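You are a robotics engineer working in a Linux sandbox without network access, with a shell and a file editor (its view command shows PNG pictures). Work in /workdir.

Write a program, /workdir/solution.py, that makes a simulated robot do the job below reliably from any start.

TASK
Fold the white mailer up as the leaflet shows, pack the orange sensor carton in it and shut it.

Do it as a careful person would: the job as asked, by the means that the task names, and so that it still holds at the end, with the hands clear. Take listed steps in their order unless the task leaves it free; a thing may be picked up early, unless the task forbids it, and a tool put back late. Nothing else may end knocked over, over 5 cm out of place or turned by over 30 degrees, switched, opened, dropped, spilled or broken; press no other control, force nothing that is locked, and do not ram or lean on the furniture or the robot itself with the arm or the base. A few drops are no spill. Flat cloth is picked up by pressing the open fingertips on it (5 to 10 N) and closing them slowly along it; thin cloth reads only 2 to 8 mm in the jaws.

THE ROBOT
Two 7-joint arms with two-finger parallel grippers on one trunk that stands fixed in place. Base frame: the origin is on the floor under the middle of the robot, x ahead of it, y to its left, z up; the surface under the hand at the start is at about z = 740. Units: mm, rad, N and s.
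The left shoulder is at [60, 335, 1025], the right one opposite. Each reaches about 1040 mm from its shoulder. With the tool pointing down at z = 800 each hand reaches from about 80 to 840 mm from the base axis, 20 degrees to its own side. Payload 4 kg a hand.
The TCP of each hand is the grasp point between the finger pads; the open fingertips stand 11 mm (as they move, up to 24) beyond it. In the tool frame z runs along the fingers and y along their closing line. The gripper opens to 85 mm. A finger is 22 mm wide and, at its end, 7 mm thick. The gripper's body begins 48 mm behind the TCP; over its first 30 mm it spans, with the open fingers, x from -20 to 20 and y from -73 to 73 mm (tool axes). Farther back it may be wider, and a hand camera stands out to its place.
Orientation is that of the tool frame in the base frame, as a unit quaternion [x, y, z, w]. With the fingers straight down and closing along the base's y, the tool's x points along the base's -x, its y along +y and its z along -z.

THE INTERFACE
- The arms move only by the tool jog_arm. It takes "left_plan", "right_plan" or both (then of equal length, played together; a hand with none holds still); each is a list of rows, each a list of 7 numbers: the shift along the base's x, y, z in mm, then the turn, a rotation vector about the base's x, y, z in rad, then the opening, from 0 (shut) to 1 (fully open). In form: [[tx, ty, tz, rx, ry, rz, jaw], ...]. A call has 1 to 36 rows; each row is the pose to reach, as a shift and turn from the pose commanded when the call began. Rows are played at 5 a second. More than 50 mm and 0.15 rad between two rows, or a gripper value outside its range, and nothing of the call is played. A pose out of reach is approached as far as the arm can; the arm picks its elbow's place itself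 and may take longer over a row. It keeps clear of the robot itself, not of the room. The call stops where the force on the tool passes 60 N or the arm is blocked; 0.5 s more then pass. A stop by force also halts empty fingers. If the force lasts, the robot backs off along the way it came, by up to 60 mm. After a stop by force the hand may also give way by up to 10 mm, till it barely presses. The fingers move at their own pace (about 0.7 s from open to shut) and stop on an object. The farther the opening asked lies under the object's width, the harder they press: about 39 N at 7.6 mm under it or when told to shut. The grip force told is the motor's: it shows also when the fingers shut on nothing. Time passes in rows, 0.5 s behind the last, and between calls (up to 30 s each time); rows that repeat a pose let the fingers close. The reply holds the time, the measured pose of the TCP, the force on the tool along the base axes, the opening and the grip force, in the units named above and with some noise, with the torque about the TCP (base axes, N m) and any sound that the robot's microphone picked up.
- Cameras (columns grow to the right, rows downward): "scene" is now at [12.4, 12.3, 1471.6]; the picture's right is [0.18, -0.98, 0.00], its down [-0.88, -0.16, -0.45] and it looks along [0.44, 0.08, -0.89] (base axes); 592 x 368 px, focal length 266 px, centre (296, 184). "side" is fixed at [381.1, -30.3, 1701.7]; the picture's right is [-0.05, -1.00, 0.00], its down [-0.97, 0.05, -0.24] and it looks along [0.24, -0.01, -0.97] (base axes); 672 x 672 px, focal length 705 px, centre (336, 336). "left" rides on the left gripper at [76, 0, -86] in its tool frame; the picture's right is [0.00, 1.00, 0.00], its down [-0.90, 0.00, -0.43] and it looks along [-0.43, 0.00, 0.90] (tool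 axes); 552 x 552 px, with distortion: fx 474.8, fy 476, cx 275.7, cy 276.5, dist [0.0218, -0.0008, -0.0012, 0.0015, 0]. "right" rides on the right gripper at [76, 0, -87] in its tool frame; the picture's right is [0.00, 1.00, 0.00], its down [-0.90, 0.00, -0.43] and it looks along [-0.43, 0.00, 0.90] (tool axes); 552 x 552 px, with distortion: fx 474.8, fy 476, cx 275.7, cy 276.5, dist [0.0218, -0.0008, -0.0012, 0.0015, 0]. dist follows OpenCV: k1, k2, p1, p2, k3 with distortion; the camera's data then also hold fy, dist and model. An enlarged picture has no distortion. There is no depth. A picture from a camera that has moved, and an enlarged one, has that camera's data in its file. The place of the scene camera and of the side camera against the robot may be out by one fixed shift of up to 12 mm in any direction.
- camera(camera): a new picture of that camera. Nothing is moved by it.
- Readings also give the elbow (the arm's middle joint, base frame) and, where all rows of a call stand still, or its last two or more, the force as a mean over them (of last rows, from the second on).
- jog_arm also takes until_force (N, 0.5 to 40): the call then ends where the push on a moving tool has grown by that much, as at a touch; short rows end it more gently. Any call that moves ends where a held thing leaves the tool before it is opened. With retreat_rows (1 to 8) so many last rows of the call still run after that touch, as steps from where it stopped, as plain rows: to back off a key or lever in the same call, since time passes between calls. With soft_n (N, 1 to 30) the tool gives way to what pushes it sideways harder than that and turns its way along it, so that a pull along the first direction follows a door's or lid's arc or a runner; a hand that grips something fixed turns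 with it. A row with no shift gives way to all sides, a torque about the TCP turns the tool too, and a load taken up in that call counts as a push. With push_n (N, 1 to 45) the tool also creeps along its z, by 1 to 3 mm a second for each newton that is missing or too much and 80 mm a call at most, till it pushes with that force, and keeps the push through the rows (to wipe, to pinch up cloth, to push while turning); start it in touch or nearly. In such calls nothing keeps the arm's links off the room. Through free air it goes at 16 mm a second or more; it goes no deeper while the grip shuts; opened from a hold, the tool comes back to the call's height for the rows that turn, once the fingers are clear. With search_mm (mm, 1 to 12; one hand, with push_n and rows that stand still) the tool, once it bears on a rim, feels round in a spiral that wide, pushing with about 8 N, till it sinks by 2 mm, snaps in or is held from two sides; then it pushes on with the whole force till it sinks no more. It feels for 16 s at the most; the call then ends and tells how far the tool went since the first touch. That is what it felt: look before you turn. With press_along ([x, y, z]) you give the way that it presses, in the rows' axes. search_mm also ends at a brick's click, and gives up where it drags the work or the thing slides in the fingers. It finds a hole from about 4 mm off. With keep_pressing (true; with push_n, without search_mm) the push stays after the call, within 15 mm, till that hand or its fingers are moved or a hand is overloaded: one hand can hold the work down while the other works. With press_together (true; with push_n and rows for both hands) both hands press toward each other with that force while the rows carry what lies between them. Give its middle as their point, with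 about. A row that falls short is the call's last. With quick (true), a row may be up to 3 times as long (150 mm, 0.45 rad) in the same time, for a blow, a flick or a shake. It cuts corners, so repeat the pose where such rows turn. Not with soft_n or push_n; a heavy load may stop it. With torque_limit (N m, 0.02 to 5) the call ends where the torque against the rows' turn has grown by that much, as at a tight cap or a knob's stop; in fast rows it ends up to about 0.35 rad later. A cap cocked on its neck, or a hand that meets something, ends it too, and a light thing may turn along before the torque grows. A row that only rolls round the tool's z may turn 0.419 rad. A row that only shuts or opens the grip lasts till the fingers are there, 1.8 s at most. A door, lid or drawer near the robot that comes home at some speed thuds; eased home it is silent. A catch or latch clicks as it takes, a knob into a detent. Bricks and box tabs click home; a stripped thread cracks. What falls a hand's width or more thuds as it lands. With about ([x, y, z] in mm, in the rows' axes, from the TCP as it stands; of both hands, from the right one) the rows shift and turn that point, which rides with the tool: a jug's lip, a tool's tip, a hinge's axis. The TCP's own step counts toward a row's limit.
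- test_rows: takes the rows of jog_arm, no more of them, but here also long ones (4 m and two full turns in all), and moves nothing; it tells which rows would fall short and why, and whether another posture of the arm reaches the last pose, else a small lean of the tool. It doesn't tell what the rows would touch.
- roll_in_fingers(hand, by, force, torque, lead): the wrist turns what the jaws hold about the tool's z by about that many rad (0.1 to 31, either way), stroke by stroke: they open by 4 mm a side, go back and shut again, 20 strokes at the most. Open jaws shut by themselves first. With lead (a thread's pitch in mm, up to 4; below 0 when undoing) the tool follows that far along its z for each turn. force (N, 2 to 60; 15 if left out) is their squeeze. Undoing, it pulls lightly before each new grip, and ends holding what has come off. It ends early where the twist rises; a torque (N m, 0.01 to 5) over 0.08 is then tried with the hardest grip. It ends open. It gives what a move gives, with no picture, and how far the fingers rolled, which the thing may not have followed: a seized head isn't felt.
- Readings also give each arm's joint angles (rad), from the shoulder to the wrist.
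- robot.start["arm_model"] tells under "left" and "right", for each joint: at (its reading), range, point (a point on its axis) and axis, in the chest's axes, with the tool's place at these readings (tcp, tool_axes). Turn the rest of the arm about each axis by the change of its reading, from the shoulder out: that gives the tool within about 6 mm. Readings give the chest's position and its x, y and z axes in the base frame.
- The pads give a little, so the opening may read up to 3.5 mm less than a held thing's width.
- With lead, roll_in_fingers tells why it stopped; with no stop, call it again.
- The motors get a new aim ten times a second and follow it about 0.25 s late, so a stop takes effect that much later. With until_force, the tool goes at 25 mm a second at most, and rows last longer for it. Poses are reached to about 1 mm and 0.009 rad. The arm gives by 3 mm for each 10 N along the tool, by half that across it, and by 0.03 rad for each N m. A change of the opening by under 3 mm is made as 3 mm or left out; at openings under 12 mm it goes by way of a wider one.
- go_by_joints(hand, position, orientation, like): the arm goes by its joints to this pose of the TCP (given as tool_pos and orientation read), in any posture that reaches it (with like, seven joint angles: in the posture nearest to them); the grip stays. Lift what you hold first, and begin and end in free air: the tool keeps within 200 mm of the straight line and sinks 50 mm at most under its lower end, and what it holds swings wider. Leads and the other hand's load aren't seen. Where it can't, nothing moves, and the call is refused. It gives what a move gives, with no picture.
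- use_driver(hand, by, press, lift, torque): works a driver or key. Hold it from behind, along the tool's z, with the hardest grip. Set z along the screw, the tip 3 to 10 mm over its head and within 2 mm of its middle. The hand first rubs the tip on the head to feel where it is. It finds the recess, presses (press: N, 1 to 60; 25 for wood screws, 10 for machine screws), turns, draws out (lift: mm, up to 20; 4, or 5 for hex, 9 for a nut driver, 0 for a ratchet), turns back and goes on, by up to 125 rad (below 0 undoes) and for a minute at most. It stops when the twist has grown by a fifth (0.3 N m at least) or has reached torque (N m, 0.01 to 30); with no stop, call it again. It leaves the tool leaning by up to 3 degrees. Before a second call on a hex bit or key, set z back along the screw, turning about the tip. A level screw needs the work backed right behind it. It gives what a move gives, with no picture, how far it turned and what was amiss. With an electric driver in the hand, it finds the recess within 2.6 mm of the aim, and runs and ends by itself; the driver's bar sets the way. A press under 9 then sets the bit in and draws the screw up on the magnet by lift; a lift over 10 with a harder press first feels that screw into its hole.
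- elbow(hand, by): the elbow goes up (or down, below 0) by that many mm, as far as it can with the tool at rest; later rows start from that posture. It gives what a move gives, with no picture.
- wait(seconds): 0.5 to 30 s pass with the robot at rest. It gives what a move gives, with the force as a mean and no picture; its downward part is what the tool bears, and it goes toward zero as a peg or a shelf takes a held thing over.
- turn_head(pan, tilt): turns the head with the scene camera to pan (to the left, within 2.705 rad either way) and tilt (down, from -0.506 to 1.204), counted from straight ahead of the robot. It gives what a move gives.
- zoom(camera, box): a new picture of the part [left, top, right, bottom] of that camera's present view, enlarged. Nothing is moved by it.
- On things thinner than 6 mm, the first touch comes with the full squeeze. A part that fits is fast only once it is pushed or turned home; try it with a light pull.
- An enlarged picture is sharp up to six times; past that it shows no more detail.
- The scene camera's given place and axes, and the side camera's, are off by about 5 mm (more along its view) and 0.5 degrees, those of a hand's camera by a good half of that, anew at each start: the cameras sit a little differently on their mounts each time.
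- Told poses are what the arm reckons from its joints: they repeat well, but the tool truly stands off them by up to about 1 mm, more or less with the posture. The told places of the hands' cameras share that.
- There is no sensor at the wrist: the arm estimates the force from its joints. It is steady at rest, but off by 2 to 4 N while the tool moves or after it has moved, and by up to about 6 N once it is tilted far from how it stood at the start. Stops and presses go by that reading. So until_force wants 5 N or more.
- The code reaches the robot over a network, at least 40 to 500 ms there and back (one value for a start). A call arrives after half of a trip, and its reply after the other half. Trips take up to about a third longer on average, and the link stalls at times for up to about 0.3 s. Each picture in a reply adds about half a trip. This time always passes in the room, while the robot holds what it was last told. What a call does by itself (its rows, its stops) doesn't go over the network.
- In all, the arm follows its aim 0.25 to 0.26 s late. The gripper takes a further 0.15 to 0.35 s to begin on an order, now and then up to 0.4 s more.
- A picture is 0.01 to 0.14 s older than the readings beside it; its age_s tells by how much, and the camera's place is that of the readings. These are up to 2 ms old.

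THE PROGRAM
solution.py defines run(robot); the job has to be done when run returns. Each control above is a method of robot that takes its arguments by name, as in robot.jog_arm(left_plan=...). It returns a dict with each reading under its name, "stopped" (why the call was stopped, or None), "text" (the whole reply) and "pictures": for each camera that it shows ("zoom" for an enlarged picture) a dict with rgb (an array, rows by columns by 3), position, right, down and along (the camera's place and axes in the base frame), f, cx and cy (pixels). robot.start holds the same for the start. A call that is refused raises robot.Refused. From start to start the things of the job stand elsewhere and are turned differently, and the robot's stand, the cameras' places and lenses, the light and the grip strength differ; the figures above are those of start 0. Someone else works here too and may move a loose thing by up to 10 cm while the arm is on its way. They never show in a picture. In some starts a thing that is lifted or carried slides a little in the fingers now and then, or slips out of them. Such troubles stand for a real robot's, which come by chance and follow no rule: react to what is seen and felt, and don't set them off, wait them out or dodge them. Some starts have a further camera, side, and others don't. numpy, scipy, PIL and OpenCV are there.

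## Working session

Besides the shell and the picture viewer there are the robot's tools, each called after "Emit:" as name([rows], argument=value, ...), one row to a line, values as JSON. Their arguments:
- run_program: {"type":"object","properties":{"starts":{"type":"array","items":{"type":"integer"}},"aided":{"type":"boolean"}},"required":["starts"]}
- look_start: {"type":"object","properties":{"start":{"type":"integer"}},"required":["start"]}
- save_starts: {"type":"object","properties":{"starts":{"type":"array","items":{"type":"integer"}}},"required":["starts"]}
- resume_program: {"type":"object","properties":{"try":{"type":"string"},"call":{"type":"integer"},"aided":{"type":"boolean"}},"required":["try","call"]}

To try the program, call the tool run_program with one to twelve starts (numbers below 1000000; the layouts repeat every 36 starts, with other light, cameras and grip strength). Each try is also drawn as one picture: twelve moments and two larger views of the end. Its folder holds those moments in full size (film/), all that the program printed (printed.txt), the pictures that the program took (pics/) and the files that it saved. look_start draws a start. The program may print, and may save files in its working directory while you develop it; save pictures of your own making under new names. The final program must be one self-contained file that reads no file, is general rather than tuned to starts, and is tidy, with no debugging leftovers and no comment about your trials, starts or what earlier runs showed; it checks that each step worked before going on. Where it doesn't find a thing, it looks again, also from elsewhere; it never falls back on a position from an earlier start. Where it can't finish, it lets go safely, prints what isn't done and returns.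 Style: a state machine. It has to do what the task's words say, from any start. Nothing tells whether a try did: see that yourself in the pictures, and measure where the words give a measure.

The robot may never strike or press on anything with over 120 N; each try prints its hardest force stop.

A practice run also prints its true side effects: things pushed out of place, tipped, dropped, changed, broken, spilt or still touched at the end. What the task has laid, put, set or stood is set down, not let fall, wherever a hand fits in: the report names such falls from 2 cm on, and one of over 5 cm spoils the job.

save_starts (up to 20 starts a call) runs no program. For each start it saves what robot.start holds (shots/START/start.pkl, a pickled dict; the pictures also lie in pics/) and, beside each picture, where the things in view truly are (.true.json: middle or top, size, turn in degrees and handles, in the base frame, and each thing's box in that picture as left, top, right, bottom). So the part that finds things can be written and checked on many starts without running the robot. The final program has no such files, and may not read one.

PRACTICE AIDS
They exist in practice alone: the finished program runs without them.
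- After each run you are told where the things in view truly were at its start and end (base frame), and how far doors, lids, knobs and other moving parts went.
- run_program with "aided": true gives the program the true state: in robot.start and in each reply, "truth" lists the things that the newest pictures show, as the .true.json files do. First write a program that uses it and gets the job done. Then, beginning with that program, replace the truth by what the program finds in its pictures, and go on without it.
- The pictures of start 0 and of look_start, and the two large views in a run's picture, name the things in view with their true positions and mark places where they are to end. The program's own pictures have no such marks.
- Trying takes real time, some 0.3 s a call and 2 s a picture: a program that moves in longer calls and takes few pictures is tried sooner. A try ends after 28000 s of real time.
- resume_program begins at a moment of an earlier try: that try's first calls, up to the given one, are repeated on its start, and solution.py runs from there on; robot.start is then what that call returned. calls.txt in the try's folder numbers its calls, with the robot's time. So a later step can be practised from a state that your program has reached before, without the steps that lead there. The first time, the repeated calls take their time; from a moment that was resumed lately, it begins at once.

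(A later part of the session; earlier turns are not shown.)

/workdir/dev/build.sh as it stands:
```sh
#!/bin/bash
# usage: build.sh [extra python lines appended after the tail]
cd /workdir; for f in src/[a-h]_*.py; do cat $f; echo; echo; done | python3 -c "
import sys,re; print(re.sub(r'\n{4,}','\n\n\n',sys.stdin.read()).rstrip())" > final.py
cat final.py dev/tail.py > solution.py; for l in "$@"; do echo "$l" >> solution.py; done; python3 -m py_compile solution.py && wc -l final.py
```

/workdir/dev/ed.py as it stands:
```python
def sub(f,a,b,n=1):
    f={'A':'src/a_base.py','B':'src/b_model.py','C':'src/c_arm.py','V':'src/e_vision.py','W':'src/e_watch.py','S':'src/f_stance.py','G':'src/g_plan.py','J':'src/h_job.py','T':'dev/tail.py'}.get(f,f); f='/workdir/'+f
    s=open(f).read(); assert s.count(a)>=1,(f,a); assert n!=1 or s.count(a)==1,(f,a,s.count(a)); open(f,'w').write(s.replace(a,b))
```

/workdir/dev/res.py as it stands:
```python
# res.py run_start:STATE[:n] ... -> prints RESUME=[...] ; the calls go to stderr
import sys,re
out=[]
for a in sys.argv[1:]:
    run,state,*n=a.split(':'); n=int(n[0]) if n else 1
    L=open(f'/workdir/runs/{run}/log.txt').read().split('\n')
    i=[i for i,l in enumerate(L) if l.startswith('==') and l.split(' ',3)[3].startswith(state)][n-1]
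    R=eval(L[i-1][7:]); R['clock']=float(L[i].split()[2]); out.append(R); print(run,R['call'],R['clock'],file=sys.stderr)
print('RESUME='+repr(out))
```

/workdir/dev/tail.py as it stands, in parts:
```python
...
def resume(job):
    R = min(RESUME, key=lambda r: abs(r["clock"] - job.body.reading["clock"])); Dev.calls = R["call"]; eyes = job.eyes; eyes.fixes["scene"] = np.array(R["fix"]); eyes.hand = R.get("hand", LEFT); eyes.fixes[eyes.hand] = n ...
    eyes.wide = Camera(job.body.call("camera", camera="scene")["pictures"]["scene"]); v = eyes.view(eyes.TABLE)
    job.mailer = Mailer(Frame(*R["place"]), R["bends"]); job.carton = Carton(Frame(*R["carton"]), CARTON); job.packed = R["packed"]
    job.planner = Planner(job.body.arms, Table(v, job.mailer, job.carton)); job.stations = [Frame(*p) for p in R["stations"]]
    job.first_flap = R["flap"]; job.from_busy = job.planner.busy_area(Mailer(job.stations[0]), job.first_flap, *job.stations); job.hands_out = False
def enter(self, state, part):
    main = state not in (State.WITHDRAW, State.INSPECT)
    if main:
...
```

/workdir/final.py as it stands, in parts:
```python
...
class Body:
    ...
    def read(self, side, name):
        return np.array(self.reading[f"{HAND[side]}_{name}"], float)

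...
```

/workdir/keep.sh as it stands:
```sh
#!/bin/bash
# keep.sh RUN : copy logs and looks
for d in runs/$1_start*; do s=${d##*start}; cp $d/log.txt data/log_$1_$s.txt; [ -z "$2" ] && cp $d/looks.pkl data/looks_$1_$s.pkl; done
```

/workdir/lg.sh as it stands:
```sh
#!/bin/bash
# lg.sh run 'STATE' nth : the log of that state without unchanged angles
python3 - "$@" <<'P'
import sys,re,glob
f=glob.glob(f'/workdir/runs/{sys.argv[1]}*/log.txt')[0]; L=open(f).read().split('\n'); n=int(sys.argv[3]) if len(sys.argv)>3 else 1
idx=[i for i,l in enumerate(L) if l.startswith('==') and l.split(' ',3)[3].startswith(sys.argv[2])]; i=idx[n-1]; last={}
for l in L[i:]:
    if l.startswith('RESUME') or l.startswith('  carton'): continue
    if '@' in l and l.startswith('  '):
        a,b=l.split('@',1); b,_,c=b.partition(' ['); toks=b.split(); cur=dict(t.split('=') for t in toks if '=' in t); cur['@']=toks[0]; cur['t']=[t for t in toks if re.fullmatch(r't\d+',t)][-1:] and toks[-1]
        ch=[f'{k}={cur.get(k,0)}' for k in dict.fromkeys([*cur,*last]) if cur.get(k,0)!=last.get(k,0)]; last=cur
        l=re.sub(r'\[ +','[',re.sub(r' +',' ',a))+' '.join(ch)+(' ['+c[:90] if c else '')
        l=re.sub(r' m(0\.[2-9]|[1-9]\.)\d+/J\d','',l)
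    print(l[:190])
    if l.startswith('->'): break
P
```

```bash
cd /workdir; mkdir -p data/r060; for s in 144 149 152; do cp -r runs/060_start$s data/r060/; done; ls runs/060_start149/pics | wc -l; cat runs/060_start149/calls.txt | awk '{print $1,$2,$4}' | sed -n '230,330p' | tr '\n' ';'
```

```text
194
230 519.3 jog_arm;231 520.6 jog_arm;232 521.6 jog_arm;233 523.4 jog_arm;234 524.2 jog_arm;235 524.9 jog_arm;236 525.7 jog_arm;237 526.4 jog_arm;238 530.4 jog_arm;239 531.5 wait;240 532.8 jog_arm;241 536.5 jog_arm;242 540.5 jog_arm;243 544.7 jog_arm;244 548.2 wait;245 550.2 jog_arm;246 551.7 jog_arm;247 556.8 jog_arm;248 557.7 jog_arm;249 557.8 zoom;250 561.1 zoom;251 567.0 jog_arm;252 568.1 jog_arm;253 568.2 zoom;254 569.8 jog_arm;255 571.0 jog_arm;256 571.0 zoom;257 575.0 jog_arm;258 576.2 jog_arm;259 577.2 jog_arm;260 578.4 jog_arm;261 579.1 jog_arm;262 579.9 jog_arm;263 580.6 jog_arm;264 581.4 jog_arm;265 585.3 jog_arm;266 586.4 wait;267 587.6 jog_arm;268 591.4 jog_arm;269 595.1 jog_arm;270 599.3 jog_arm;271 602.8 wait;272 605.5 jog_arm;273 607.1 jog_arm;274 612.1 jog_arm;275 613.1 jog_arm;276 613.2 zoom;277 617.0 zoom;278 622.5 jog_arm;279 622.8 zoom;280 626.1 jog_arm;281 627.2 jog_arm;282 627.3 zoom;283 631.2 jog_arm;284 633.0 jog_arm;285 633.9 jog_arm;286 634.9 jog_arm;287 635.8 jog_arm;288 636.8 jog_arm;289 643.4 wait;290 646.5 jog_arm;291 650.3 jog_arm;292 651.5 jog_arm;293 655.9 jog_arm;294 657.3 jog_arm;295 658.3 jog_arm;296 659.2 jog_arm;297 660.4 jog_arm;298 661.9 jog_arm;299 663.3 jog_arm;300 664.8 jog_arm;301 666.2 jog_arm;302 667.2 jog_arm;303 668.6 jog_arm;304 669.8 jog_arm;305 671.5 jog_arm;306 675.3 jog_arm;307 676.3 jog_arm;308 677.6 jog_arm;309 678.8 jog_arm;310 681.7 jog_arm;311 685.6 jog_arm;312 685.7 zoom;313 687.6 zoom;314 692.3 jog_arm;315 692.3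 zoom;316 695.6 jog_arm;317 696.8 jog_arm;318 696.8 zoom;319 701.9 jog_arm;320 702.9 jog_arm;321 704.0 jog_arm;322 708.2 jog_arm;323 709.6 jog_arm;324 711.1 jog_arm;325 712.5 jog_arm;326 714.2 jog_arm;327 715.2 jog_arm;328 716.1 jog_arm;329 717.5 jog_arm;330 718.6 jog_arm;
```

View /workdir/runs/060_start149/film.png

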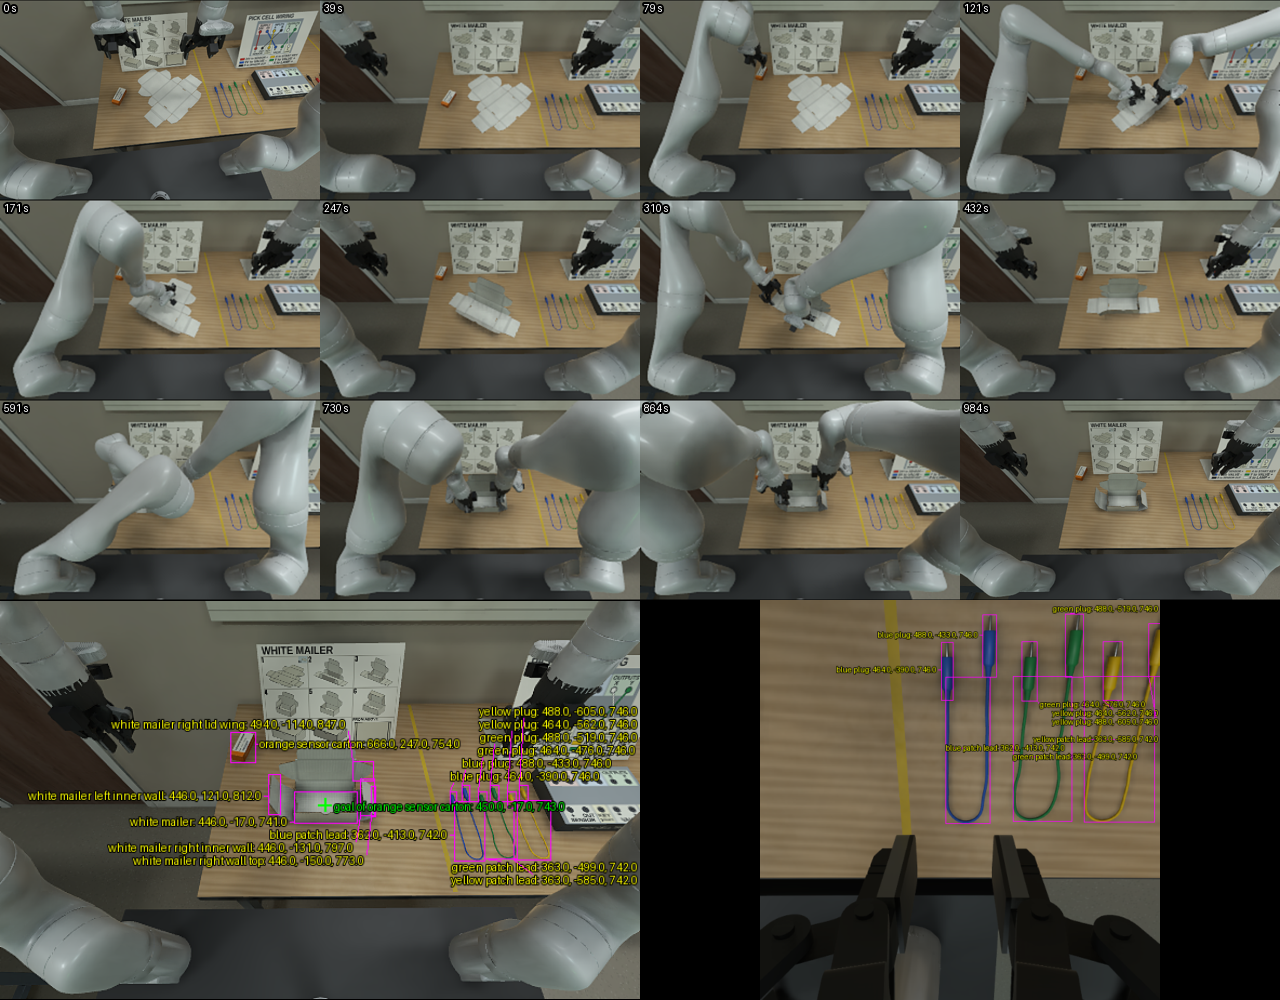

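```bash
cd /workdir && dev/build.sh 'STOP="PACK"'
```

```text
1914 final.py
```

Emit:
run_program(starts=[149], aided=true)

```text
start 149: the program ran to its end; ended at 740 s after 344 calls; force stops 0; side effects: none; picture: runs/061_start149/film.png
truly, at the start (base frame, mm): white mailer middle [431.0, -139.0, 741.0], turned -50.0 degrees; orange sensor carton middle [469.0, 178.0, 754.0], turned -24.0 degrees; white mailer inside top [434.0, -137.0, 743.0], turned -50.0 degrees; white mailer front wall middle [371.0, -190.0, 741.0], turned to 0.0 degrees (shut 90.0, open 0.0); white mailer left lid wing middle [489.0, 36.0, 741.0], turned to 0.0 degrees (shut 90.0, open 0.0); white mailer right front ear middle [441.0, -271.0, 741.0], turned to -0.0 degrees (shut 90.0, open 0.0); white mailer right outer wall middle [506.0, -228.0, 741.0], turned to -0.0 degrees (shut 90.0, open 0.0); white mailer left back ear middle [422.0, -7.0, 741.0], turned to 0.0 degrees (shut 90.0, open 0.0); white mailer right wall top middle [526.0, -251.0, 741.0], turned to -0.0 degrees (shut 90.0, open 0.0); white mailer back wall middle [492.0, -88.0, 741.0], turned to -0.0 degrees (shut 90.0, open 0.0); white mailer left front ear middle [303.0, -107.0, 741.0], turned to -0.0 degrees (shut 90.0, open 0.0); white mailer right back ear middle [560.0, -171.0, 741.0], turned to 0.0 degrees (shut 90.0, open 0.0); white mailer right inner wall middle [545.0, -274.0, 741.0], turned to -0.0 degrees (shut 90.0, open 0.0); white mailer left outer wall middle [357.0, -50.0, 741.0], turned to -0.0 degrees (shut 90.0, open 0.0); white mailer left inner wall middle [317.0, -4.0, 741.0], turned to -0.0 degrees (shut 90.0, open 0.0); white mailer left wall top middle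 [337.0, -27.0, 741.0], turned to -0.0 degrees (shut 90.0, open 0.0)
truly, at the end (base frame, mm): white mailer middle [437.0, -20.0, 741.0], turned -89.0 degrees; orange sensor carton middle [667.0, 247.0, 754.0], turned -8.0 degrees; white mailer inside top [441.0, -20.0, 743.0], turned -89.0 degrees; blue plug middle [464.0, -390.0, 746.0], turned -90.0 degrees; blue patch lead middle [362.0, -413.0, 742.0]; blue plug middle [488.0, -433.0, 746.0], turned -90.0 degrees; green plug middle [464.0, -476.0, 746.0], turned -90.0 degrees; green patch lead middle [363.0, -499.0, 742.0]; green plug middle [488.0, -519.0, 746.0], turned -90.0 degrees; yellow plug middle [464.0, -562.0, 746.0], turned -90.0 degrees; white mailer right lid wing middle [487.0, -116.0, 847.0], turned to 0.3 degrees (shut 90.0, open 0.0); yellow patch lead middle [363.0, -585.0, 742.0]; yellow plug middle [488.0, -605.0, 746.0], turned -90.0 degrees; white mailer left lid wing middle [485.0, 77.0, 847.0], turned to 0.3 degrees (shut 90.0, open 0.0); white mailer right wall top middle [438.0, -105.0, 796.0], turned to 92.7 degrees (shut 90.0, open 0.0); white mailer right outer wall middle [438.0, -109.0, 769.0], turned to 89.5 degrees (shut 90.0, open 0.0)
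truly, parts that move: white mailer front wall turns from 90 (shut) to 0 (open) degrees: 0 at the start, 0 to 153.4 on the way, 89.6 at the end; white mailer left lid wing turns from 90 (shut) to 0 (open) degrees: 0 at the start, 0 to 0.5 on the way, 0.3 at the end; white mailer right front ear turns from 90 (shut) to 0 (open) degrees: -0 at the start, -47.1 to 172 on the way, 89.4 at the end; white mailer right outer wall turns from 90 (shut) to 0 (open) degrees: -0 at the start, -0 to 90.6 on the way, 89.5 at the end; white mailer left back ear turns from 90 (shut) to 0 (open) degrees: 0 at the start, -48.5 to 172 on the way, 90 at the end; white mailer right wall top turns from 90 (shut) to 0 (open) degrees: -0 at the start, -2.5 to 94.8 on the way, 92.7 at the end; white mailer back wall turns from 90 (shut) to 0 (open) degrees: -0 at the start, -0.1 to 153.5 on the way, 89.4 at the end; white mailer left front ear turns from 90 (shut) to 0 (open) degrees: -0 at the start, -47.1 to 172 on the way, 89.4 at the end
t=739 PACK {} @437,-20,-89.0 fr=90 ba=89 li=5 Lfe=89 Lbe=90 Lo=90 Lr=93 Li=87 Rfe=89 Rbe=89 Ro=90 Rr=93 Ri=87
```

```bash
cd /workdir && ./keep.sh 061; ls data/r060/060_start149/pics | grep png | tr '\n' ' '; cat mont.py | head -20; grep -n "^RESUME" -A1 runs/061_start149/log.txt | grep -B1 "LOCK_SIDE 1" | cut -c1-900
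```

```text
000_left.png 000_right.png 000_scene.png 000_side.png 005_scene.png 006_zoom.png 007_zoom.png 008_zoom.png 009_zoom.png 010_zoom.png 013_right.png 015_right.png 018_right.png 020_zoom.png 021_zoom.png 022_zoom.png 024_zoom.png 026_zoom.png 029_left.png 036_zoom.png 037_zoom.png 040_left.png 054_zoom.png 055_zoom.png 059_zoom.png 062_zoom.png 083_zoom.png 084_zoom.png 087_zoom.png 105_zoom.png 106_zoom.png 108_zoom.png 112_zoom.png 128_zoom.png 129_zoom.png 132_zoom.png 135_zoom.png 147_zoom.png 148_zoom.png 151_zoom.png 154_zoom.png 167_zoom.png 168_zoom.png 171_zoom.png 174_zoom.png 187_zoom.png 188_zoom.png 191_zoom.png 201_zoom.png 202_zoom.png 206_zoom.png 209_zoom.png 234_zoom.png 235_zoom.png 238_zoom.png 241_zoom.png 263_zoom.png 264_zoom.png 268_zoom.png 271_zoom.png 292_zoom.png 293_zoom.png 297_zoom.png 300_zoom.png 321_zoom.png 322_zoom.png 324_zoom.png 328_zoom.png 359_zoom.png 360_zoom.png 363_zoom.png 366_zoom.png 393_zoom.png 394_zoom.png 395_zoom.png 396_zoom.png 397_zoom.png 400_zoom.png 403_zoom.png 418_zoom.png 419_zoom.png 422_zoom.png 425_zoom.png 451_zoom.png 452_zoom.png 455_zoom.png 458_zoom.png 465_zoom.png 466_zoom.png 469_zoom.png 472_zoom.png 480_zoom.png 481_zoom.png 483_zoom.png 486_zoom.png 516_zoom.png 517_zoom.png import sys,glob
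from PIL import Image,ImageDraw
run=sys.argv[1]; 
d=sorted(glob.glob(f'runs/{run}*'))[-1] if not run.startswith('runs') else run
fs=[f for f in sorted(glob.glob(d+'/pics/*.png')) if '/000_' not in f]
sel=sys.argv[2] if len(sys.argv)>2 else ':'
fs=eval(f'fs[{sel}]') if ':' in sel else [fs[int(i)] for i in sel.split(',')]
w=int(sys.argv[3]) if len(sys.argv)>3 else 592
cols=int(sys.argv[4]) if len(sys.argv)>4 else min(len(fs),max(1,1800//w))
ims=[Image.open(f).convert('RGB') for f in fs]; ims=[i.resize((w,int(i.size[1]*w/i.size[0])),Image.LANCZOS) for i in ims]
rows=[ims[i:i+cols] for i in range(0,len(ims),cols)]
H=[max(i.size[1] for i in r) for r in rows]
W=Image.new('RGB',(w*cols,sum(H))); k=0
for j,r in enumerate(rows):
    for i,im in enumerate(r):
        ImageDraw.Draw(im).text((3,3),fs[k].split('/')[-1][:-4],fill=(255,255,0)); k+=1
        W.paste(im,(w*i,sum(H[:j])))
W.save('pics/m.png'); print(d,len(fs),W.size)
309:RESUME {'call': 265, 'fix': [-4.66371, 3.27597, -9.04675, -0.00316, -0.00161, -0.00717], 'hand': 1, 'hand_fix': [1.3909, 1.68938, -3.50958, -0.00203, 0.00228, -0.00304], 'clicks': 0, 'place': [433.7279, -19.0916, 4.7177], 'bends': {'front': 84.4, 'back': 89.0, 'lid': 2.9, 'tuck': 2.6, ('front ear', -1): 91.8, ('back ear', -1): 89.7, ('outer', -1): 46.5, ('ridge', -1): 3.1, ('inner', -1): 25.4, ('wing', -1): 1.2, ('front ear', 1): 93.1, ('back ear', 1): 89.9, ('outer', 1): 46.9, ('ridge', 1): 2.1, ('inner', 1): 24.9, ('wing', 1): 0.8}, 'carton': [665.304, 247.341, 6.135], 'packed': False, 'stations': [[385.0, -20.0, -2.0944], [430.0, -20.0, -1.5708]], 'flap': 'front'}
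310-== 265 578 LOCK_SIDE 1
```

```bash
cd /workdir && cat > dev/mm.py <<'P'
import sys,glob
from PIL import Image,ImageDraw
d=sys.argv[1]; w=int(sys.argv[2]); cols=int(sys.argv[3]); fs=[glob.glob(f'{d}/pics/{n}_*.png')[0] for n in sys.argv[4:]]
ims=[Image.open(f).convert('RGB') for f in fs]; ims=[i.resize((w,int(i.size[1]*w/i.size[0])),Image.LANCZOS) for i in ims]
rows=[ims[i:i+cols] for i in range(0,len(ims),cols)]; H=[max(i.size[1] for i in r) for r in rows]
W=Image.new('RGB',(w*cols,sum(H))); k=0
for j,r in enumerate(rows):
    for i,im in enumerate(r):
        ImageDraw.Draw(im).text((3,3),fs[k].split('/')[-1][:-4],fill=(255,255,0)); k+=1; W.paste(im,(w*i,sum(H[:j])))
W.save('pics/m.png')
P
python3 dev/mm.py data/r060/060_start149 600 2 321 328 359 393 418 451; ./lg.sh 061_start149 "LOCK_SIDE 1" | cut -c1-170
```

```text
== 265 578 LOCK_SIDE 1
 266 586 L(2 1 1|30.1) R(1 1 1|30.1) l[-200 -34 177] fr=85 ba=88 li=5 Lfe=92 Lbe=90 Lo=48 Li=26 Rfe=93 Rbe=90 Ro=48 Ri=25 @=434,-19,-90.0 t=t0
 267 590 L(-0 -0 1|30.1) R(2 0 1|30.1) l[-55 -51 110] 
  glance err 0.1,-0.1,0.3 {} share 0.92 views 1 cpu 0.1
 269 593 L(1 1 0|2.9) R(2 0 1|30.1) l[-55 -52 32] fr=90 Lo=47 @=433,-19,-90.0
 270 594 L(-2 4 21|2.9) R(2 0 1|30.1) l[-55 -51 32] @=434,-20,-90.0
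  glance err -1.0,-0.4,0.2 {} share 0.95 views 1 cpu 0.1
 272 598 L(-2 4 22|2.9) R(0 -1 1|0.0) r[185 -9 130] 
 273 600 L(-2 4 20|2.9) R(2 -6 5|0.0) r[90 -10 68] Rbe=93 Ro=91 Rr=14 Ri=51
 274 601 L(-3 4 22|2.9) R(2 -4 6|0.0) r[85 -10 65] Rr=21 Ri=64
 275 602 L(-4 5 25|2.9) R(0 -5 13|0.0) r[81 -10 62] Rr=51 Ri=42
 276 603 L(-3 4 21|2.9) R(-0 -6 13|0.0) r[79 -10 57] Rr=86 Ri=29
 277 604 L(-3 6 25|2.9) R(-2 -8 23|0.0) r[79 -10 57] Rfe=94 Rbe=94 Rr=94 Ri=27
 278 610 L(-2 6 24|2.9) R(-1 -7 23|0.0) Rr=95 @=435,-20,-90.0
 279 613 L(-1 5 23|2.9) R(0 0 -1|0.0) r[170 -11 130] Ro=52 Rr=55
 280 617 L(0 4 19|2.9) R(2 2 1|62.4) r[191 -12 125] 
 281 618 L(-1 3 19|2.9) R(2 -0 4|62.4) r[191 -12 62] Rfe=93 @=435,-21,-90.0
 282 623 L(-1 5 22|2.9) R(-1 1 8|63.2) r[88 -12 47] m0.15/J7 Rbe=90 Ro=76 Rr=59 Ri=61
 283 624 L(0 4 21|2.9) R(0 -1 6|53.6) r[83 -12 47] m0.14/J7 Rr=57 Ri=64
 284 625 L(-1 3 23|2.9) R(1 0 4|45.1) r[79 -12 44] m0.12/J7 Rbe=99 Ro=80 Ri=65
 285 626 L(-2 4 24|2.9) R(1 -2 1|35.5) r[75 -12 42] m0.11/J7 Rbe=91 Ro=89 Rr=72 Ri=50 ['stopped in row 2 (right hand): the held thing left the tool; the commanded pose is
 286 627 L(-1 4 20|2.9) R(-0 -1 2|38.7) r[75 -12 42] m0.12/J7 Rbe=90 Ro=88 Rr=74 Ri=46
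 287 628 L(-2 4 24|2.9) R(1 2 3|38.7) r[75 -11 26] m0.15/J7 ba=89 Rfe=92 Ro=87 Rr=87 Ri=50
 288 630 L(-0 3 23|2.9) R(1 -1 2|30.4) r[77 -12 22] m0.16/J7 Rfe=90 Ro=90 Rr=90 Ri=57
 289 631 L(1 3 23|2.9) R(1 -1 3|20.8) r[82 -12 22] m0.17/J7 Ro=89 Rr=94 Ri=68
 290 632 L(-0 4 22|2.9) R(1 3 0|18.4) r[83 -12 22] m0.19/J7 Rr=85 Ri=80
 291 634 L(1 4 22|2.9) R(2 -3 -0|9.6) r[87 -12 24] m0.18/J7 ba=88 Ro=90 Rr=71 Ri=109
 292 635 L(0 4 22|2.9) R(2 6 -1|9.1) r[88 -12 24] m0.19/J7 
 293 636 L(2 2 20|2.9) R(2 4 1|14.7) r[91 -12 22] Rr=78 Ri=102 @=435,-22,-90.0
 294 637 L(-0 4 22|2.9) R(1 4 5|14.7) r[91 -12 13] ba=89 Rfe=89 Rbe=89 Rr=84 Ri=96 ['heard: click']
 295 639 L(-2 3 21|2.9) R(1 2 1|29.6) r[84 -12 90] m0.11/J7 Rr=83
 296 642 L(-3 2 23|2.9) R(2 1 1|0.0) r[82 -10 95] @=436,-22,-90.0
 297 643 L(-2 1 23|2.9) R(2 0 2|0.0) r[83 -10 63] 
 298 645 L(-1 0 23|2.9) R(-1 0 22|0.0) r[81 -9 57] Rfe=90 Rbe=90 Rr=93 Ri=87
 299 646 L(-2 1 23|2.9) R(1 -0 1|0.0) r[83 -10 110] Rfe=89 Ri=86
== 299 646 WITHDRAW
 300 647 L(-2 2 23|2.9) R(1 -0 -1|0.0) r[83 -26 206] 
 301 650 L(0 0 0|28.0) R(2 0 0|0.0) l[-74 -53 115] @=435,-22,-90.0
 302 655 L(0 -1 1|30.7) R(1 2 1|30.1) l[-281 -28 211] r[262 -20 248] 
 303 659 L(-0 -2 2|30.7) R(2 1 1|30.1) l[-419 -12 276] r[381 -15 277] 
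== 303 659 INSPECT
  mailer err -0.9,0.3,0.3 {} share 0.94,0.94 views 1 cpu 0.8
->  LOCK_SIDE 1 @435,-21,-89.7 fr=89 ba=90 li=3 tu=3 Lfe=92 Lbe=90 Lo=46 Lr=4 Li=26 Rfe=90 Rbe=90 Ro=90 Rr=92 Ri=87 
```

View /workdir/pics/m.png

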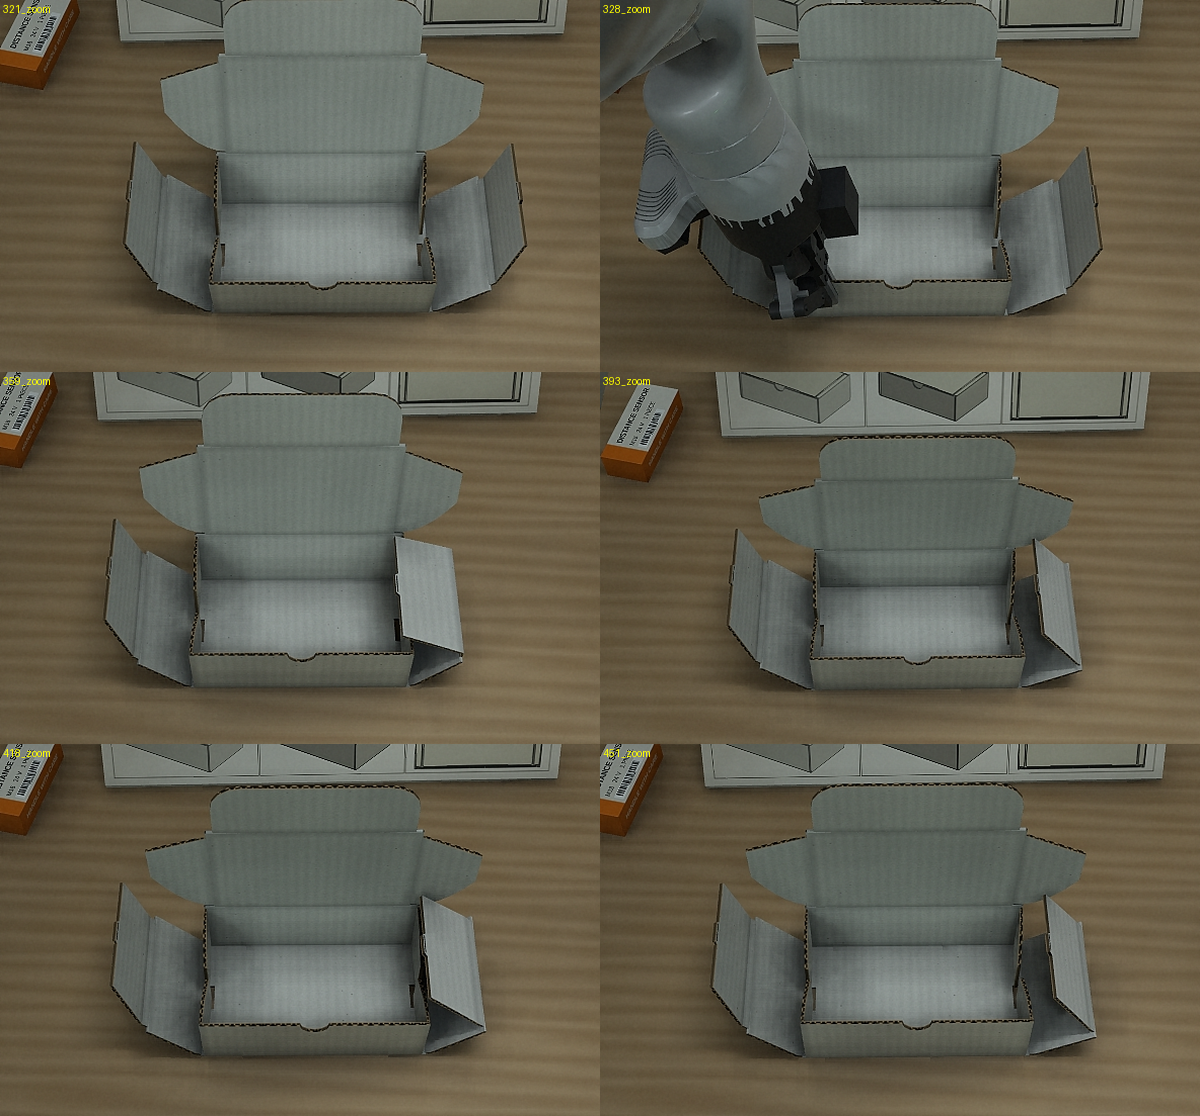

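```bash
cd /workdir && python3 - <<'P'
exec(open('dev/ed.py').read())
sub('T','''job.hands_out = False
def enter''','''job.hands_out = False
    if R.get("inspect"): job.unsure = {}
def enter''')
P
R=$(python3 dev/res.py "061_start149:LOCK_SIDE 1"); dev/build.sh "$R" 'RESUME[0].update(inspect=True, call=277)' 'STOP="LOCK_SIDE -1"' 'MOST_TRIES=2'
```

```text
1914 final.py061_start149 265 578.0
```

Emit:
resume_program(try="runs/060_start149", call=277, aided=true)

```text
start 149: the program ran to its end; ended at 735 s after 68 calls; force stops 1, the hardest at 65 N; side effects: none; picture: runs/062_start149/film.png
truly, at the start (base frame, mm): white mailer middle [431.0, -139.0, 741.0], turned -50.0 degrees; orange sensor carton middle [469.0, 178.0, 754.0], turned -24.0 degrees; white mailer inside top [434.0, -137.0, 743.0], turned -50.0 degrees; white mailer front wall middle [371.0, -190.0, 741.0], turned to 0.0 degrees (shut 90.0, open 0.0); white mailer left lid wing middle [489.0, 36.0, 741.0], turned to 0.0 degrees (shut 90.0, open 0.0); white mailer right front ear middle [441.0, -271.0, 741.0], turned to -0.0 degrees (shut 90.0, open 0.0); white mailer right outer wall middle [506.0, -228.0, 741.0], turned to -0.0 degrees (shut 90.0, open 0.0); white mailer left back ear middle [422.0, -7.0, 741.0], turned to 0.0 degrees (shut 90.0, open 0.0); white mailer right wall top middle [526.0, -251.0, 741.0], turned to -0.0 degrees (shut 90.0, open 0.0); white mailer back wall middle [492.0, -88.0, 741.0], turned to -0.0 degrees (shut 90.0, open 0.0); white mailer left front ear middle [303.0, -107.0, 741.0], turned to -0.0 degrees (shut 90.0, open 0.0); white mailer right back ear middle [560.0, -171.0, 741.0], turned to 0.0 degrees (shut 90.0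, open 0.0); white mailer right inner wall middle [545.0, -274.0, 741.0], turned to -0.0 degrees (shut 90.0, open 0.0); white mailer left outer wall middle [357.0, -50.0, 741.0], turned to -0.0 degrees (shut 90.0, open 0.0); white mailer left inner wall middle [317.0, -4.0, 741.0], turned to -0.0 degrees (shut 90.0, open 0.0); white mailer left wall top middle [337.0, -27.0, 741.0], turned to -0.0 degrees (shut 90.0, open 0.0)
truly, at the end (base frame, mm): white mailer middle [442.0, -19.0, 741.0], turned -90.0 degrees; orange sensor carton middle [666.0, 247.0, 754.0], turned -14.0 degrees; white mailer inside top [446.0, -19.0, 743.0], turned -90.0 degrees; blue plug middle [464.0, -390.0, 746.0], turned -90.0 degrees; blue patch lead middle [362.0, -413.0, 742.0]; blue plug middle [488.0, -433.0, 746.0], turned -90.0 degrees; green plug middle [464.0, -476.0, 746.0], turned -90.0 degrees; green patch lead middle [363.0, -499.0, 742.0]; green plug middle [488.0, -519.0, 746.0], turned -90.0 degrees; yellow plug middle [464.0, -562.0, 746.0], turned -90.0 degrees; white mailer right lid wing middle [490.0, -116.0, 847.0], turned to 1.1 degrees (shut 90.0, open 0.0); white mailer right inner wall middle [442.0, -130.0, 812.0], turned to 70.8 degrees (shut 90.0, open 0.0); yellow patch lead middle [363.0, -585.0, 742.0]; white mailer right wall top middle [442.0, -144.0, 787.0], turned to 3.0 degrees (shut 90.0, open 0.0); white mailer left inner wall middle [442.0, 119.0, 812.0], turned to 25.6 degrees (shut 90.0, open 0.0); yellow plug middle [488.0, -605.0, 746.0], turned -90.0 degrees
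truly, parts that move: white mailer front wall turns from 90 (shut) to 0 (open) degrees: 0 at the start, 0 to 151.7 on the way, 89.2 at the end; white mailer left lid wing turns from 90 (shut) to 0 (open) degrees: 0 at the start, 0 to 0.5 on the way, 0.4 at the end; white mailer right front ear turns from 90 (shut) to 0 (open) degrees: -0 at the start, -40.8 to 172 on the way, 90 at the end; white mailer right outer wall turns from 90 (shut) to 0 (open) degrees: -0 at the start, -0 to 91.4 on the way, 51.5 at the end; white mailer left back ear turns from 90 (shut) to 0 (open) degrees: 0 at the start, -52 to 172 on the way, 90.6 at the end; white mailer right wall top turns from 90 (shut) to 0 (open) degrees: -0 at the start, -5.9 to 71.8 on the way, 3 at the end; white mailer back wall turns from 90 (shut) to 0 (open) degrees: -0 at the start, -0.1 to 154.5 on the way, 89.6 at the end; white mailer left front ear turns from 90 (shut) to 0 (open) degrees: -0 at the start, -40.8 to 172 on the way, 93.2 at the end
Setback while trying to roll a side wall over into its slot: the tab did not click home
Setback while trying to roll a side wall over into its slot: stopped in row 3 (right hand): the force on the tool passed its limit at 65 N (the readings are from after the stop)
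Not done: roll a side wall over into its slot; pack the carton; bend the wings and the tuck flap; shut the lid
t=732 LOCK_SIDE 1 {'LOCK_SIDE(1,)': 3} @442,-19,-90.0 fr=89 ba=90 li=5 tu=-4 Lfe=93 Lbe=91 Lo=47 Li=26 Rfe=90 Rbe=95 Ro=52 Rr=3 Ri=71
```

```bash
cd /workdir && ./keep.sh 062; ./lg.sh 062_start149 "LOCK_SIDE 1" | cut -c1-170; ./lg.sh 062_start149 "LOCK_SIDE 1" 2 | cut -c1-170
```

```text
== 281 617 LOCK_SIDE 1
 282 623 L(0 2 1|30.1) R(2 0 1|30.1) l[-55 -52 110] fr=86 ba=74 li=5 Lfe=93 Lbe=91 Lo=48 Li=26 Rfe=93 Rbe=95 Ri=32 Rw=8 @=435,-15,-90.0 t=t0
  glance err -0.7,-0.7,-0.2 {ba:(87,74),Ro:(42,0),Rw:(1,8)} share 0.75 views 1 cpu 0.1
 284 626 L(0 -2 -2|2.9) R(1 0 0|30.1) l[-55 -52 32] fr=90 Lo=47 Ro=43 @=434,-15,-90.0
 285 627 L(-4 2 23|3.2) R(2 0 1|30.1) l[-55 -51 32] fr=91
  glance err -0.6,0.6,-0.5 {ba:(87,74),Rw:(1,8)} share 0.72 views 1 cpu 0.1
 287 631 L(-3 1 21|2.9) R(2 -1 1|0.0) r[185 -10 130] fr=90 @=435,-15,-90.0
 288 633 L(-3 2 22|2.9) R(2 -6 5|0.0) r[90 -10 67] Rfe=100 Ro=91 Rr=12 Ri=56
 289 634 L(-4 2 23|2.9) R(0 -5 6|0.0) r[85 -9 65] Rfe=104 Rr=16 Ri=69
 290 635 L(-3 2 22|2.9) R(-0 -5 13|0.0) r[82 -9 62] Rfe=110 Rr=42 Ri=51
 291 636 L(-3 2 23|2.9) R(-1 -8 19|0.0) r[80 -9 60] Rfe=114 Rbe=99 Rr=62 Ri=42
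 292 637 L(-3 2 23|2.9) R(-3 -9 28|0.0) r[80 -9 59] Rfe=117 Rbe=100 Rr=66
 293 644 L(-3 4 23|2.9) R(-2 -8 28|0.0) Rbe=104 Rr=72 Ri=28
 294 647 L(-3 2 22|2.9) R(1 0 0|0.0) r[170 -9 130] ba=76 Ro=52 Rr=40 Ri=33
 295 651 L(-2 2 21|2.9) R(1 0 3|62.4) r[191 -13 124] 
 296 652 L(-2 2 22|2.9) R(2 0 2|62.4) r[191 -13 62] Rfe=93 Rbe=95
 297 656 L(-2 2 21|2.9) R(1 0 6|62.7) r[88 -12 47] m0.12/J7 Rbe=99 Ro=87 Rr=50 Ri=67 @=436,-16,-90.0
 298 658 L(-2 1 22|2.9) R(1 -1 2|52.8) r[84 -12 45] m0.11/J7 Rbe=91 Ro=85 Rr=56 Ri=65
 299 659 L(-2 1 21|2.9) R(0 -0 2|45.1) r[79 -12 44] m0.10/J7 ba=77 Rbe=88 Ro=84 Rr=58 Ri=63
 300 660 L(-2 2 21|2.9) R(1 -1 2|38.7) r[75 -12 43] m0.06/J7 Ro=87 Rr=59 Ri=64
 301 661 L(-2 2 22|2.9) R(0 1 4|38.4) r[75 -12 27] m0.06/J7 Rbe=90 Ro=88 Rr=66 Ri=73
 302 663 L(-2 1 21|2.9) R(1 -0 4|29.1) r[77 -12 23] m0.07/J7 Rbe=92 Ro=90 Rr=63 Ri=87
 303 664 L(-2 1 22|2.9) R(0 1 4|20.8) r[81 -12 22] m0.08/J7 Rbe=91 Rr=61 Ri=101
 304 666 L(-1 1 20|2.9) R(0 1 1|24.0) r[83 -12 23] m0.10/J7 ba=78 Rfe=90 Rbe=89 Ro=89 Rr=53 Ri=107 ['stopped in row 2 (right hand): the held thing left the tool; the comm
 305 667 L(-1 1 21|2.9) R(-1 -0 4|15.2) r[84 -12 23] m0.11/J7 Rbe=90 Ro=90 Ri=116
 306 668 L(-1 1 21|2.9) R(-0 -1 -2|9.1) r[87 -12 23] m0.10/J7 fr=91 Rr=57 Ri=122 t=t1
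 307 669 L(-2 1 21|2.9) R(1 6 -2|9.1) r[87 -12 23] m0.13/J7 ba=79
 308 670 L(-1 0 20|2.9) R(0 6 1|14.7) r[89 -12 23] m0.15/J7 fr=90 Rr=56 Ri=121 t=t0
 309 671 L(-1 -1 22|2.9) R(1 4 4|14.4) r[90 -11 14] m0.15/J7 Rr=57 Ri=122 @=436,-17,-90.0
 310 673 L(-2 -1 21|2.9) R(0 -0 -1|29.6) r[85 -12 91] m0.10/J7 Rbe=87 Ro=52 Rr=40 Ri=70
 311 677 L(-2 -1 22|2.9) R(1 -0 1|0.0) r[82 -9 94] 
 312 678 L(-2 -0 21|2.9) R(1 1 2|0.0) r[82 -10 64] Ro=51 Rr=41 Ri=75
 313 679 L(-1 -1 20|2.9) R(-4 6 24|0.0) r[75 -10 59] Rbe=102 Ro=58 Rr=32 Ri=86
 314 680 L(-2 1 22|2.9) R(1 1 -0|0.0) r[82 -11 110] Rbe=89 Ro=51 Rr=35 Ri=70
SETBACK the tab did not click home
== 314 680 WITHDRAW
 315 683 L(1 1 -1|28.0) R(1 1 0|0.0) l[-75 -52 116] 
 316 687 L(-1 1 -0|30.7) R(1 2 1|30.1) l[-414 -18 276] r[385 -11 277] 
== 316 687 INSPECT
  mailer err -0.5,0.5,-0.4 {Rbe:(95,89),Rr:(56,35),Ri:(52,70),Rw:(1,8)} share 0.89,0.79 views 1 cpu 1.6
->  LOCK_SIDE 1 @437,-16,-90.4 fr=88 ba=83 Lfe=92 Lbe=90 Lo=45 Lr=4 Li=25 Rfe=93 Rbe=95 Ro=48 Rr=56 Ri=52 
== 318 687 LOCK_SIDE 1
 319 693 L(2 1 1|30.7) R(1 0 1|30.1) l[-54 -52 110] fr=90 ba=80 li=5 Lfe=93 Lbe=91 Lo=47 Li=26 Rfe=90 Rbe=89 Ro=51 Rr=35 Ri=70 Rw=8 @=436,-17,-90.0 t=t0
  glance err -0.2,0.3,-0.2 {Rbe:(95,89),Rr:(56,35),Ri:(52,70),Rw:(1,8)} share 0.86 views 1 cpu 0.1
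 321 696 L(-0 -1 2|2.9) R(1 0 1|30.1) l[-56 -51 33] @=437,-16,-90.0
 322 697 L(-4 3 22|2.9) R(1 0 1|30.1) l[-56 -50 32] @=438,-17,-90.0
  glance err -0.5,-0.0,-0.0 {li:(-1,5),Rbe:(95,89),Rr:(56,35),Ri:(53,70),Rw:(1,8)} share 0.85 views 1 cpu 0.1
 324 703 L(-2 2 21|2.9) R(2 -1 1|62.1) r[207 -13 138] 
 325 704 L(-3 2 22|2.9) R(0 -0 2|62.1) r[191 -12 125] 
 326 705 L(-2 3 20|2.9) R(2 1 2|62.1) r[191 -12 62] 
 327 709 L(-2 3 19|2.9) R(0 5 15|63.7) r[83 -12 52] m0.15/J7 Rbe=124 Ro=72 Rr=34 Ri=82
 328 710 L(-2 2 20|2.9) R(-2 6 13|55.2) r[78 -12 51] m0.13/J7 Rbe=128 Ro=74 Rr=29 Ri=87
 329 711 L(-2 3 22|2.9) R(-0 1 14|47.2) r[76 -11 50] m0.10/J7 Rbe=136 Ro=80 Rr=18 Ri=97
 330 712 L(-2 2 22|2.9) R(-1 -6 18|41.6) r[76 -11 50] m0.09/J7 li=4 Rbe=141 Ro=83 Rr=6 Ri=108 Rw=4
 331 713 L(0 0 19|2.9) R(-8 -8 48|41.3) r[74 -11 48] m0.10/J7 Rbe=145 Ro=85 Rr=3 Ri=110 Rw=-5 li=0
 332 714 L(-2 2 23|2.9) R(-9 -6 55|40.0) r[74 -11 48] m0.10/J7 Rbe=144 Ro=86 Rr=-2 Ri=115
 333 715 L(-1 2 22|2.9) R(-8 2 53|40.0) r[73 -11 47] m0.12/J7 li=2 Rbe=143 Ro=87 @=439,-17,-90.0
 334 716 L(-1 2 21|2.9) R(-7 6 48|40.0) r[73 -11 47] m0.12/J7 Rbe=142
 335 717 L(-1 1 21|2.9) R(-5 9 43|39.7) r[73 -11 47] m0.12/J7 Rbe=141 Ri=116
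 336 718 L(-0 1 22|2.9) R(-5 18 41|40.3) r[74 -11 47] m0.14/J7 Rbe=139 Rw=-4 @=439,-18,-90.0
 337 719 L(-0 2 23|3.2) R(-7 20 45|40.3) r[74 -11 47] m0.15/J7 li=3 Rbe=136 Ro=86 Rw=-2 Rr=0
 338 720 L(-1 1 3|2.9) R(1 -4 8|38.4) r[74 -9 47] m0.19/J7 li=2 Ro=87 Rr=-6 Ri=120 Rw=-5 @=440,-17,-90.0 ['stopped in row 3 (right hand): the force on the tool passed its
SETBACK stopped in row 3 (right hand): the force on the tool passed its limit at 65 N (the readings are from after the stop)
== 338 720 WITHDRAW
 339 722 L(0 3 2|2.9) R(0 -0 0|13.6) r[80 -9 113] m0.11/J7 fr=89 li=5 Rbe=95 Ro=52 Rr=3 Ri=71 @=441,-22,-90.0 t=t5 Rw=0 ['stopped in row 5 (right hand): the held thing le
 340 723 L(0 3 1|2.9) R(1 1 -1|13.6) r[81 -9 142] m0.12/J7 ba=90 tu=-4 @=441,-21,-90.0
 341 726 L(1 -0 -2|28.0) R(0 1 -0|13.6) l[-73 -49 129] @=442,-19,-90.0 t=t0
 342 730 L(1 -1 0|30.7) R(1 2 -0|30.4) l[-388 -21 264] r[358 -17 266] 
 343 732 L(0 0 -0|30.7) R(1 1 -0|30.4) l[-416 -19 277] r[383 -18 276] 
== 343 732 INSPECT
  mailer err 0.2,0.1,0.2 {ba:(83,90),li:(-2,5),Ro:(44,52),Rr:(53,3),Ri:(28,71)} share 0.64,0.72,0.73 views 1 cpu 3.5
->  LOCK_SIDE 1 @442,-19,-89.8 fr=85 ba=83 li=-2 Lfe=92 Lbe=89 Lo=45 Lr=4 Li=25 Rfe=91 Rbe=94 Ro=44 Rr=53 Ri=28 
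```

```bash
cd /workdir && head -8 runs/062_start149/log.txt | cut -c1-300; cat v3.py; grep -n "^->" runs/061_start149/log.txt | cut -c1-200
```

```text
== 279 617 INSPECT
  mailer err -0.6,-0.8,-0.3 {fr:(85,0),ba:(87,0),Lfe:(93,0),Lbe:(91,0),Lo:(46,0),Rfe:(93,0),Rbe:(95,0),Ro:(43,0),Rw:(1,8)} share 0.72,0.74,0.72 views 1 cpu 0.3
->   @434,-14,-90.3 fr=85 ba=87 li=2 tu=2 Lfe=93 Lbe=91 Lo=46 Lr=4 Li=25 Rfe=93 Rbe=95 Ro=43 Rr=5 Ri=28 
RESUME {'call': 281, 'fix': [-4.66371, 3.27597, -9.04675, -0.00316, -0.00161, -0.00717], 'hand': 1, 'hand_fix': [1.3909, 1.68938, -3.50958, -0.00203, 0.00228, -0.00304], 'clicks': 0, 'place': [434.155, -14.4022, 4.7074], 'bends': {'front': 85.0, 'back': 87.0, 'lid': 2.4, 'tuck': 2.4, ('front ear', -
== 281 617 LOCK_SIDE 1
  282 623 L(0 2 1|30.1) R(2 0 1|30.1)  l[-55 -52 110] m0.54/J4 @435,-15,-90.0 fr=86 ba=74 li=5 Lfe=93 Lbe=91 Lo=48 Li=26 Rfe=93 Rbe=95 Ri=32 Rw=8 t0 
  glance err -0.7,-0.7,-0.2 {ba:(87,74),Ro:(42,0),Rw:(1,8)} share 0.75 views 1 cpu 0.1
  284 626 L(0 -2 -2|2.9) R(1 0 0|30.1)  l[-55 -52  32] m0.46/J4 @434,-15,-90.0 fr=90 ba=74 li=5 Lfe=93 Lbe=91 Lo=47 Li=26 Rfe=93 Rbe=95 Ro=43 Ri=32 Rw=8 t0 
exec(open('dev/off.py').read())
import sys
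ims=[]
for a in sys.argv[1:]:
    run,call,*k=a.split(':')
    r=[r for r in load(f'data/looks_{run}.pkl') if r['kind']=='mailer' and r['call']==int(call)][0]
    v=vw(r); t=true_of(r); t=fit_bends(v,t,(6,4,3,2),5)[0]
    s=lambda im:cv2.resize(im,None,fx=480/max(im.shape[:2]),fy=480/max(im.shape[:2]),interpolation=cv2.INTER_AREA)
    ims+=[s(v.camera.picture['rgb']),s(draw(v,t,2)),s(np.uint8((v.evidence+1)*127))]
    print(a,v.camera.picture['rgb'].shape)
tile(ims,3)
15:->  SURVEY @431,-139,-49.9  
34:->  PARK @431,-139,-49.9  
61:->  LIFT front @433,-138,-50.1 fr=48 
83:->  STEER 0 @380,-20,-120.4 fr=50 
107:->  LIFT tuck @380,-21,-120.4 fr=50 tu=46 
127:->  SWING @380,-20,-120.4 fr=50 ba=81 li=5 tu=2 
148:->  CREASE 1 @380,-20,-120.5 fr=50 ba=92 li=5 tu=2 Lbe=-23 Rbe=-23 
169:->  CREASE -1 @382,-21,-119.8 fr=90 ba=92 li=5 tu=2 Lfe=-23 Lbe=-23 Rfe=-23 Rbe=-23 
186:->  STEER 1 @429,-19,-89.8 fr=89 ba=90 li=4 tu=2 Lfe=-22 Lbe=-23 Rfe=-23 Rbe=-23 
217:->  FOLD_EARS 1 @431,-20,-90.0 fr=82 ba=89 li=4 tu=2 Lfe=-22 Lbe=-23 Rfe=93 Rbe=90 
245:->  FOLD_EARS -1 @431,-19,-90.0 fr=85 ba=89 li=3 tu=3 Lfe=92 Lbe=90 Rfe=93 Rbe=90 
276:->  RAISE_SIDE 1 @433,-20,-89.8 fr=84 ba=89 li=3 tu=2 Lfe=92 Lbe=90 Rfe=93 Rbe=90 Ro=47 Rr=2 Ri=25 
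308:->  RAISE_SIDE -1 @434,-19,-89.7 fr=84 ba=89 li=3 tu=3 Lfe=92 Lbe=90 Lo=46 Lr=3 Li=25 Rfe=93 Rbe=90 Ro=47 Rr=2 Ri=25 
352:->  LOCK_SIDE 1 @435,-21,-89.7 fr=89 ba=90 li=3 tu=3 Lfe=92 Lbe=90 Lo=46 Lr=4 Li=26 Rfe=90 Rbe=90 Ro=90 Rr=92 Ri=87 
395:->  LOCK_SIDE -1 @437,-20,-89.3 fr=88 ba=91 li=2 tu=2 Lfe=90 Lbe=90 Lo=90 Lr=92 Li=87 Rfe=90 Rbe=90 Ro=90 Rr=92 Ri=87 
```

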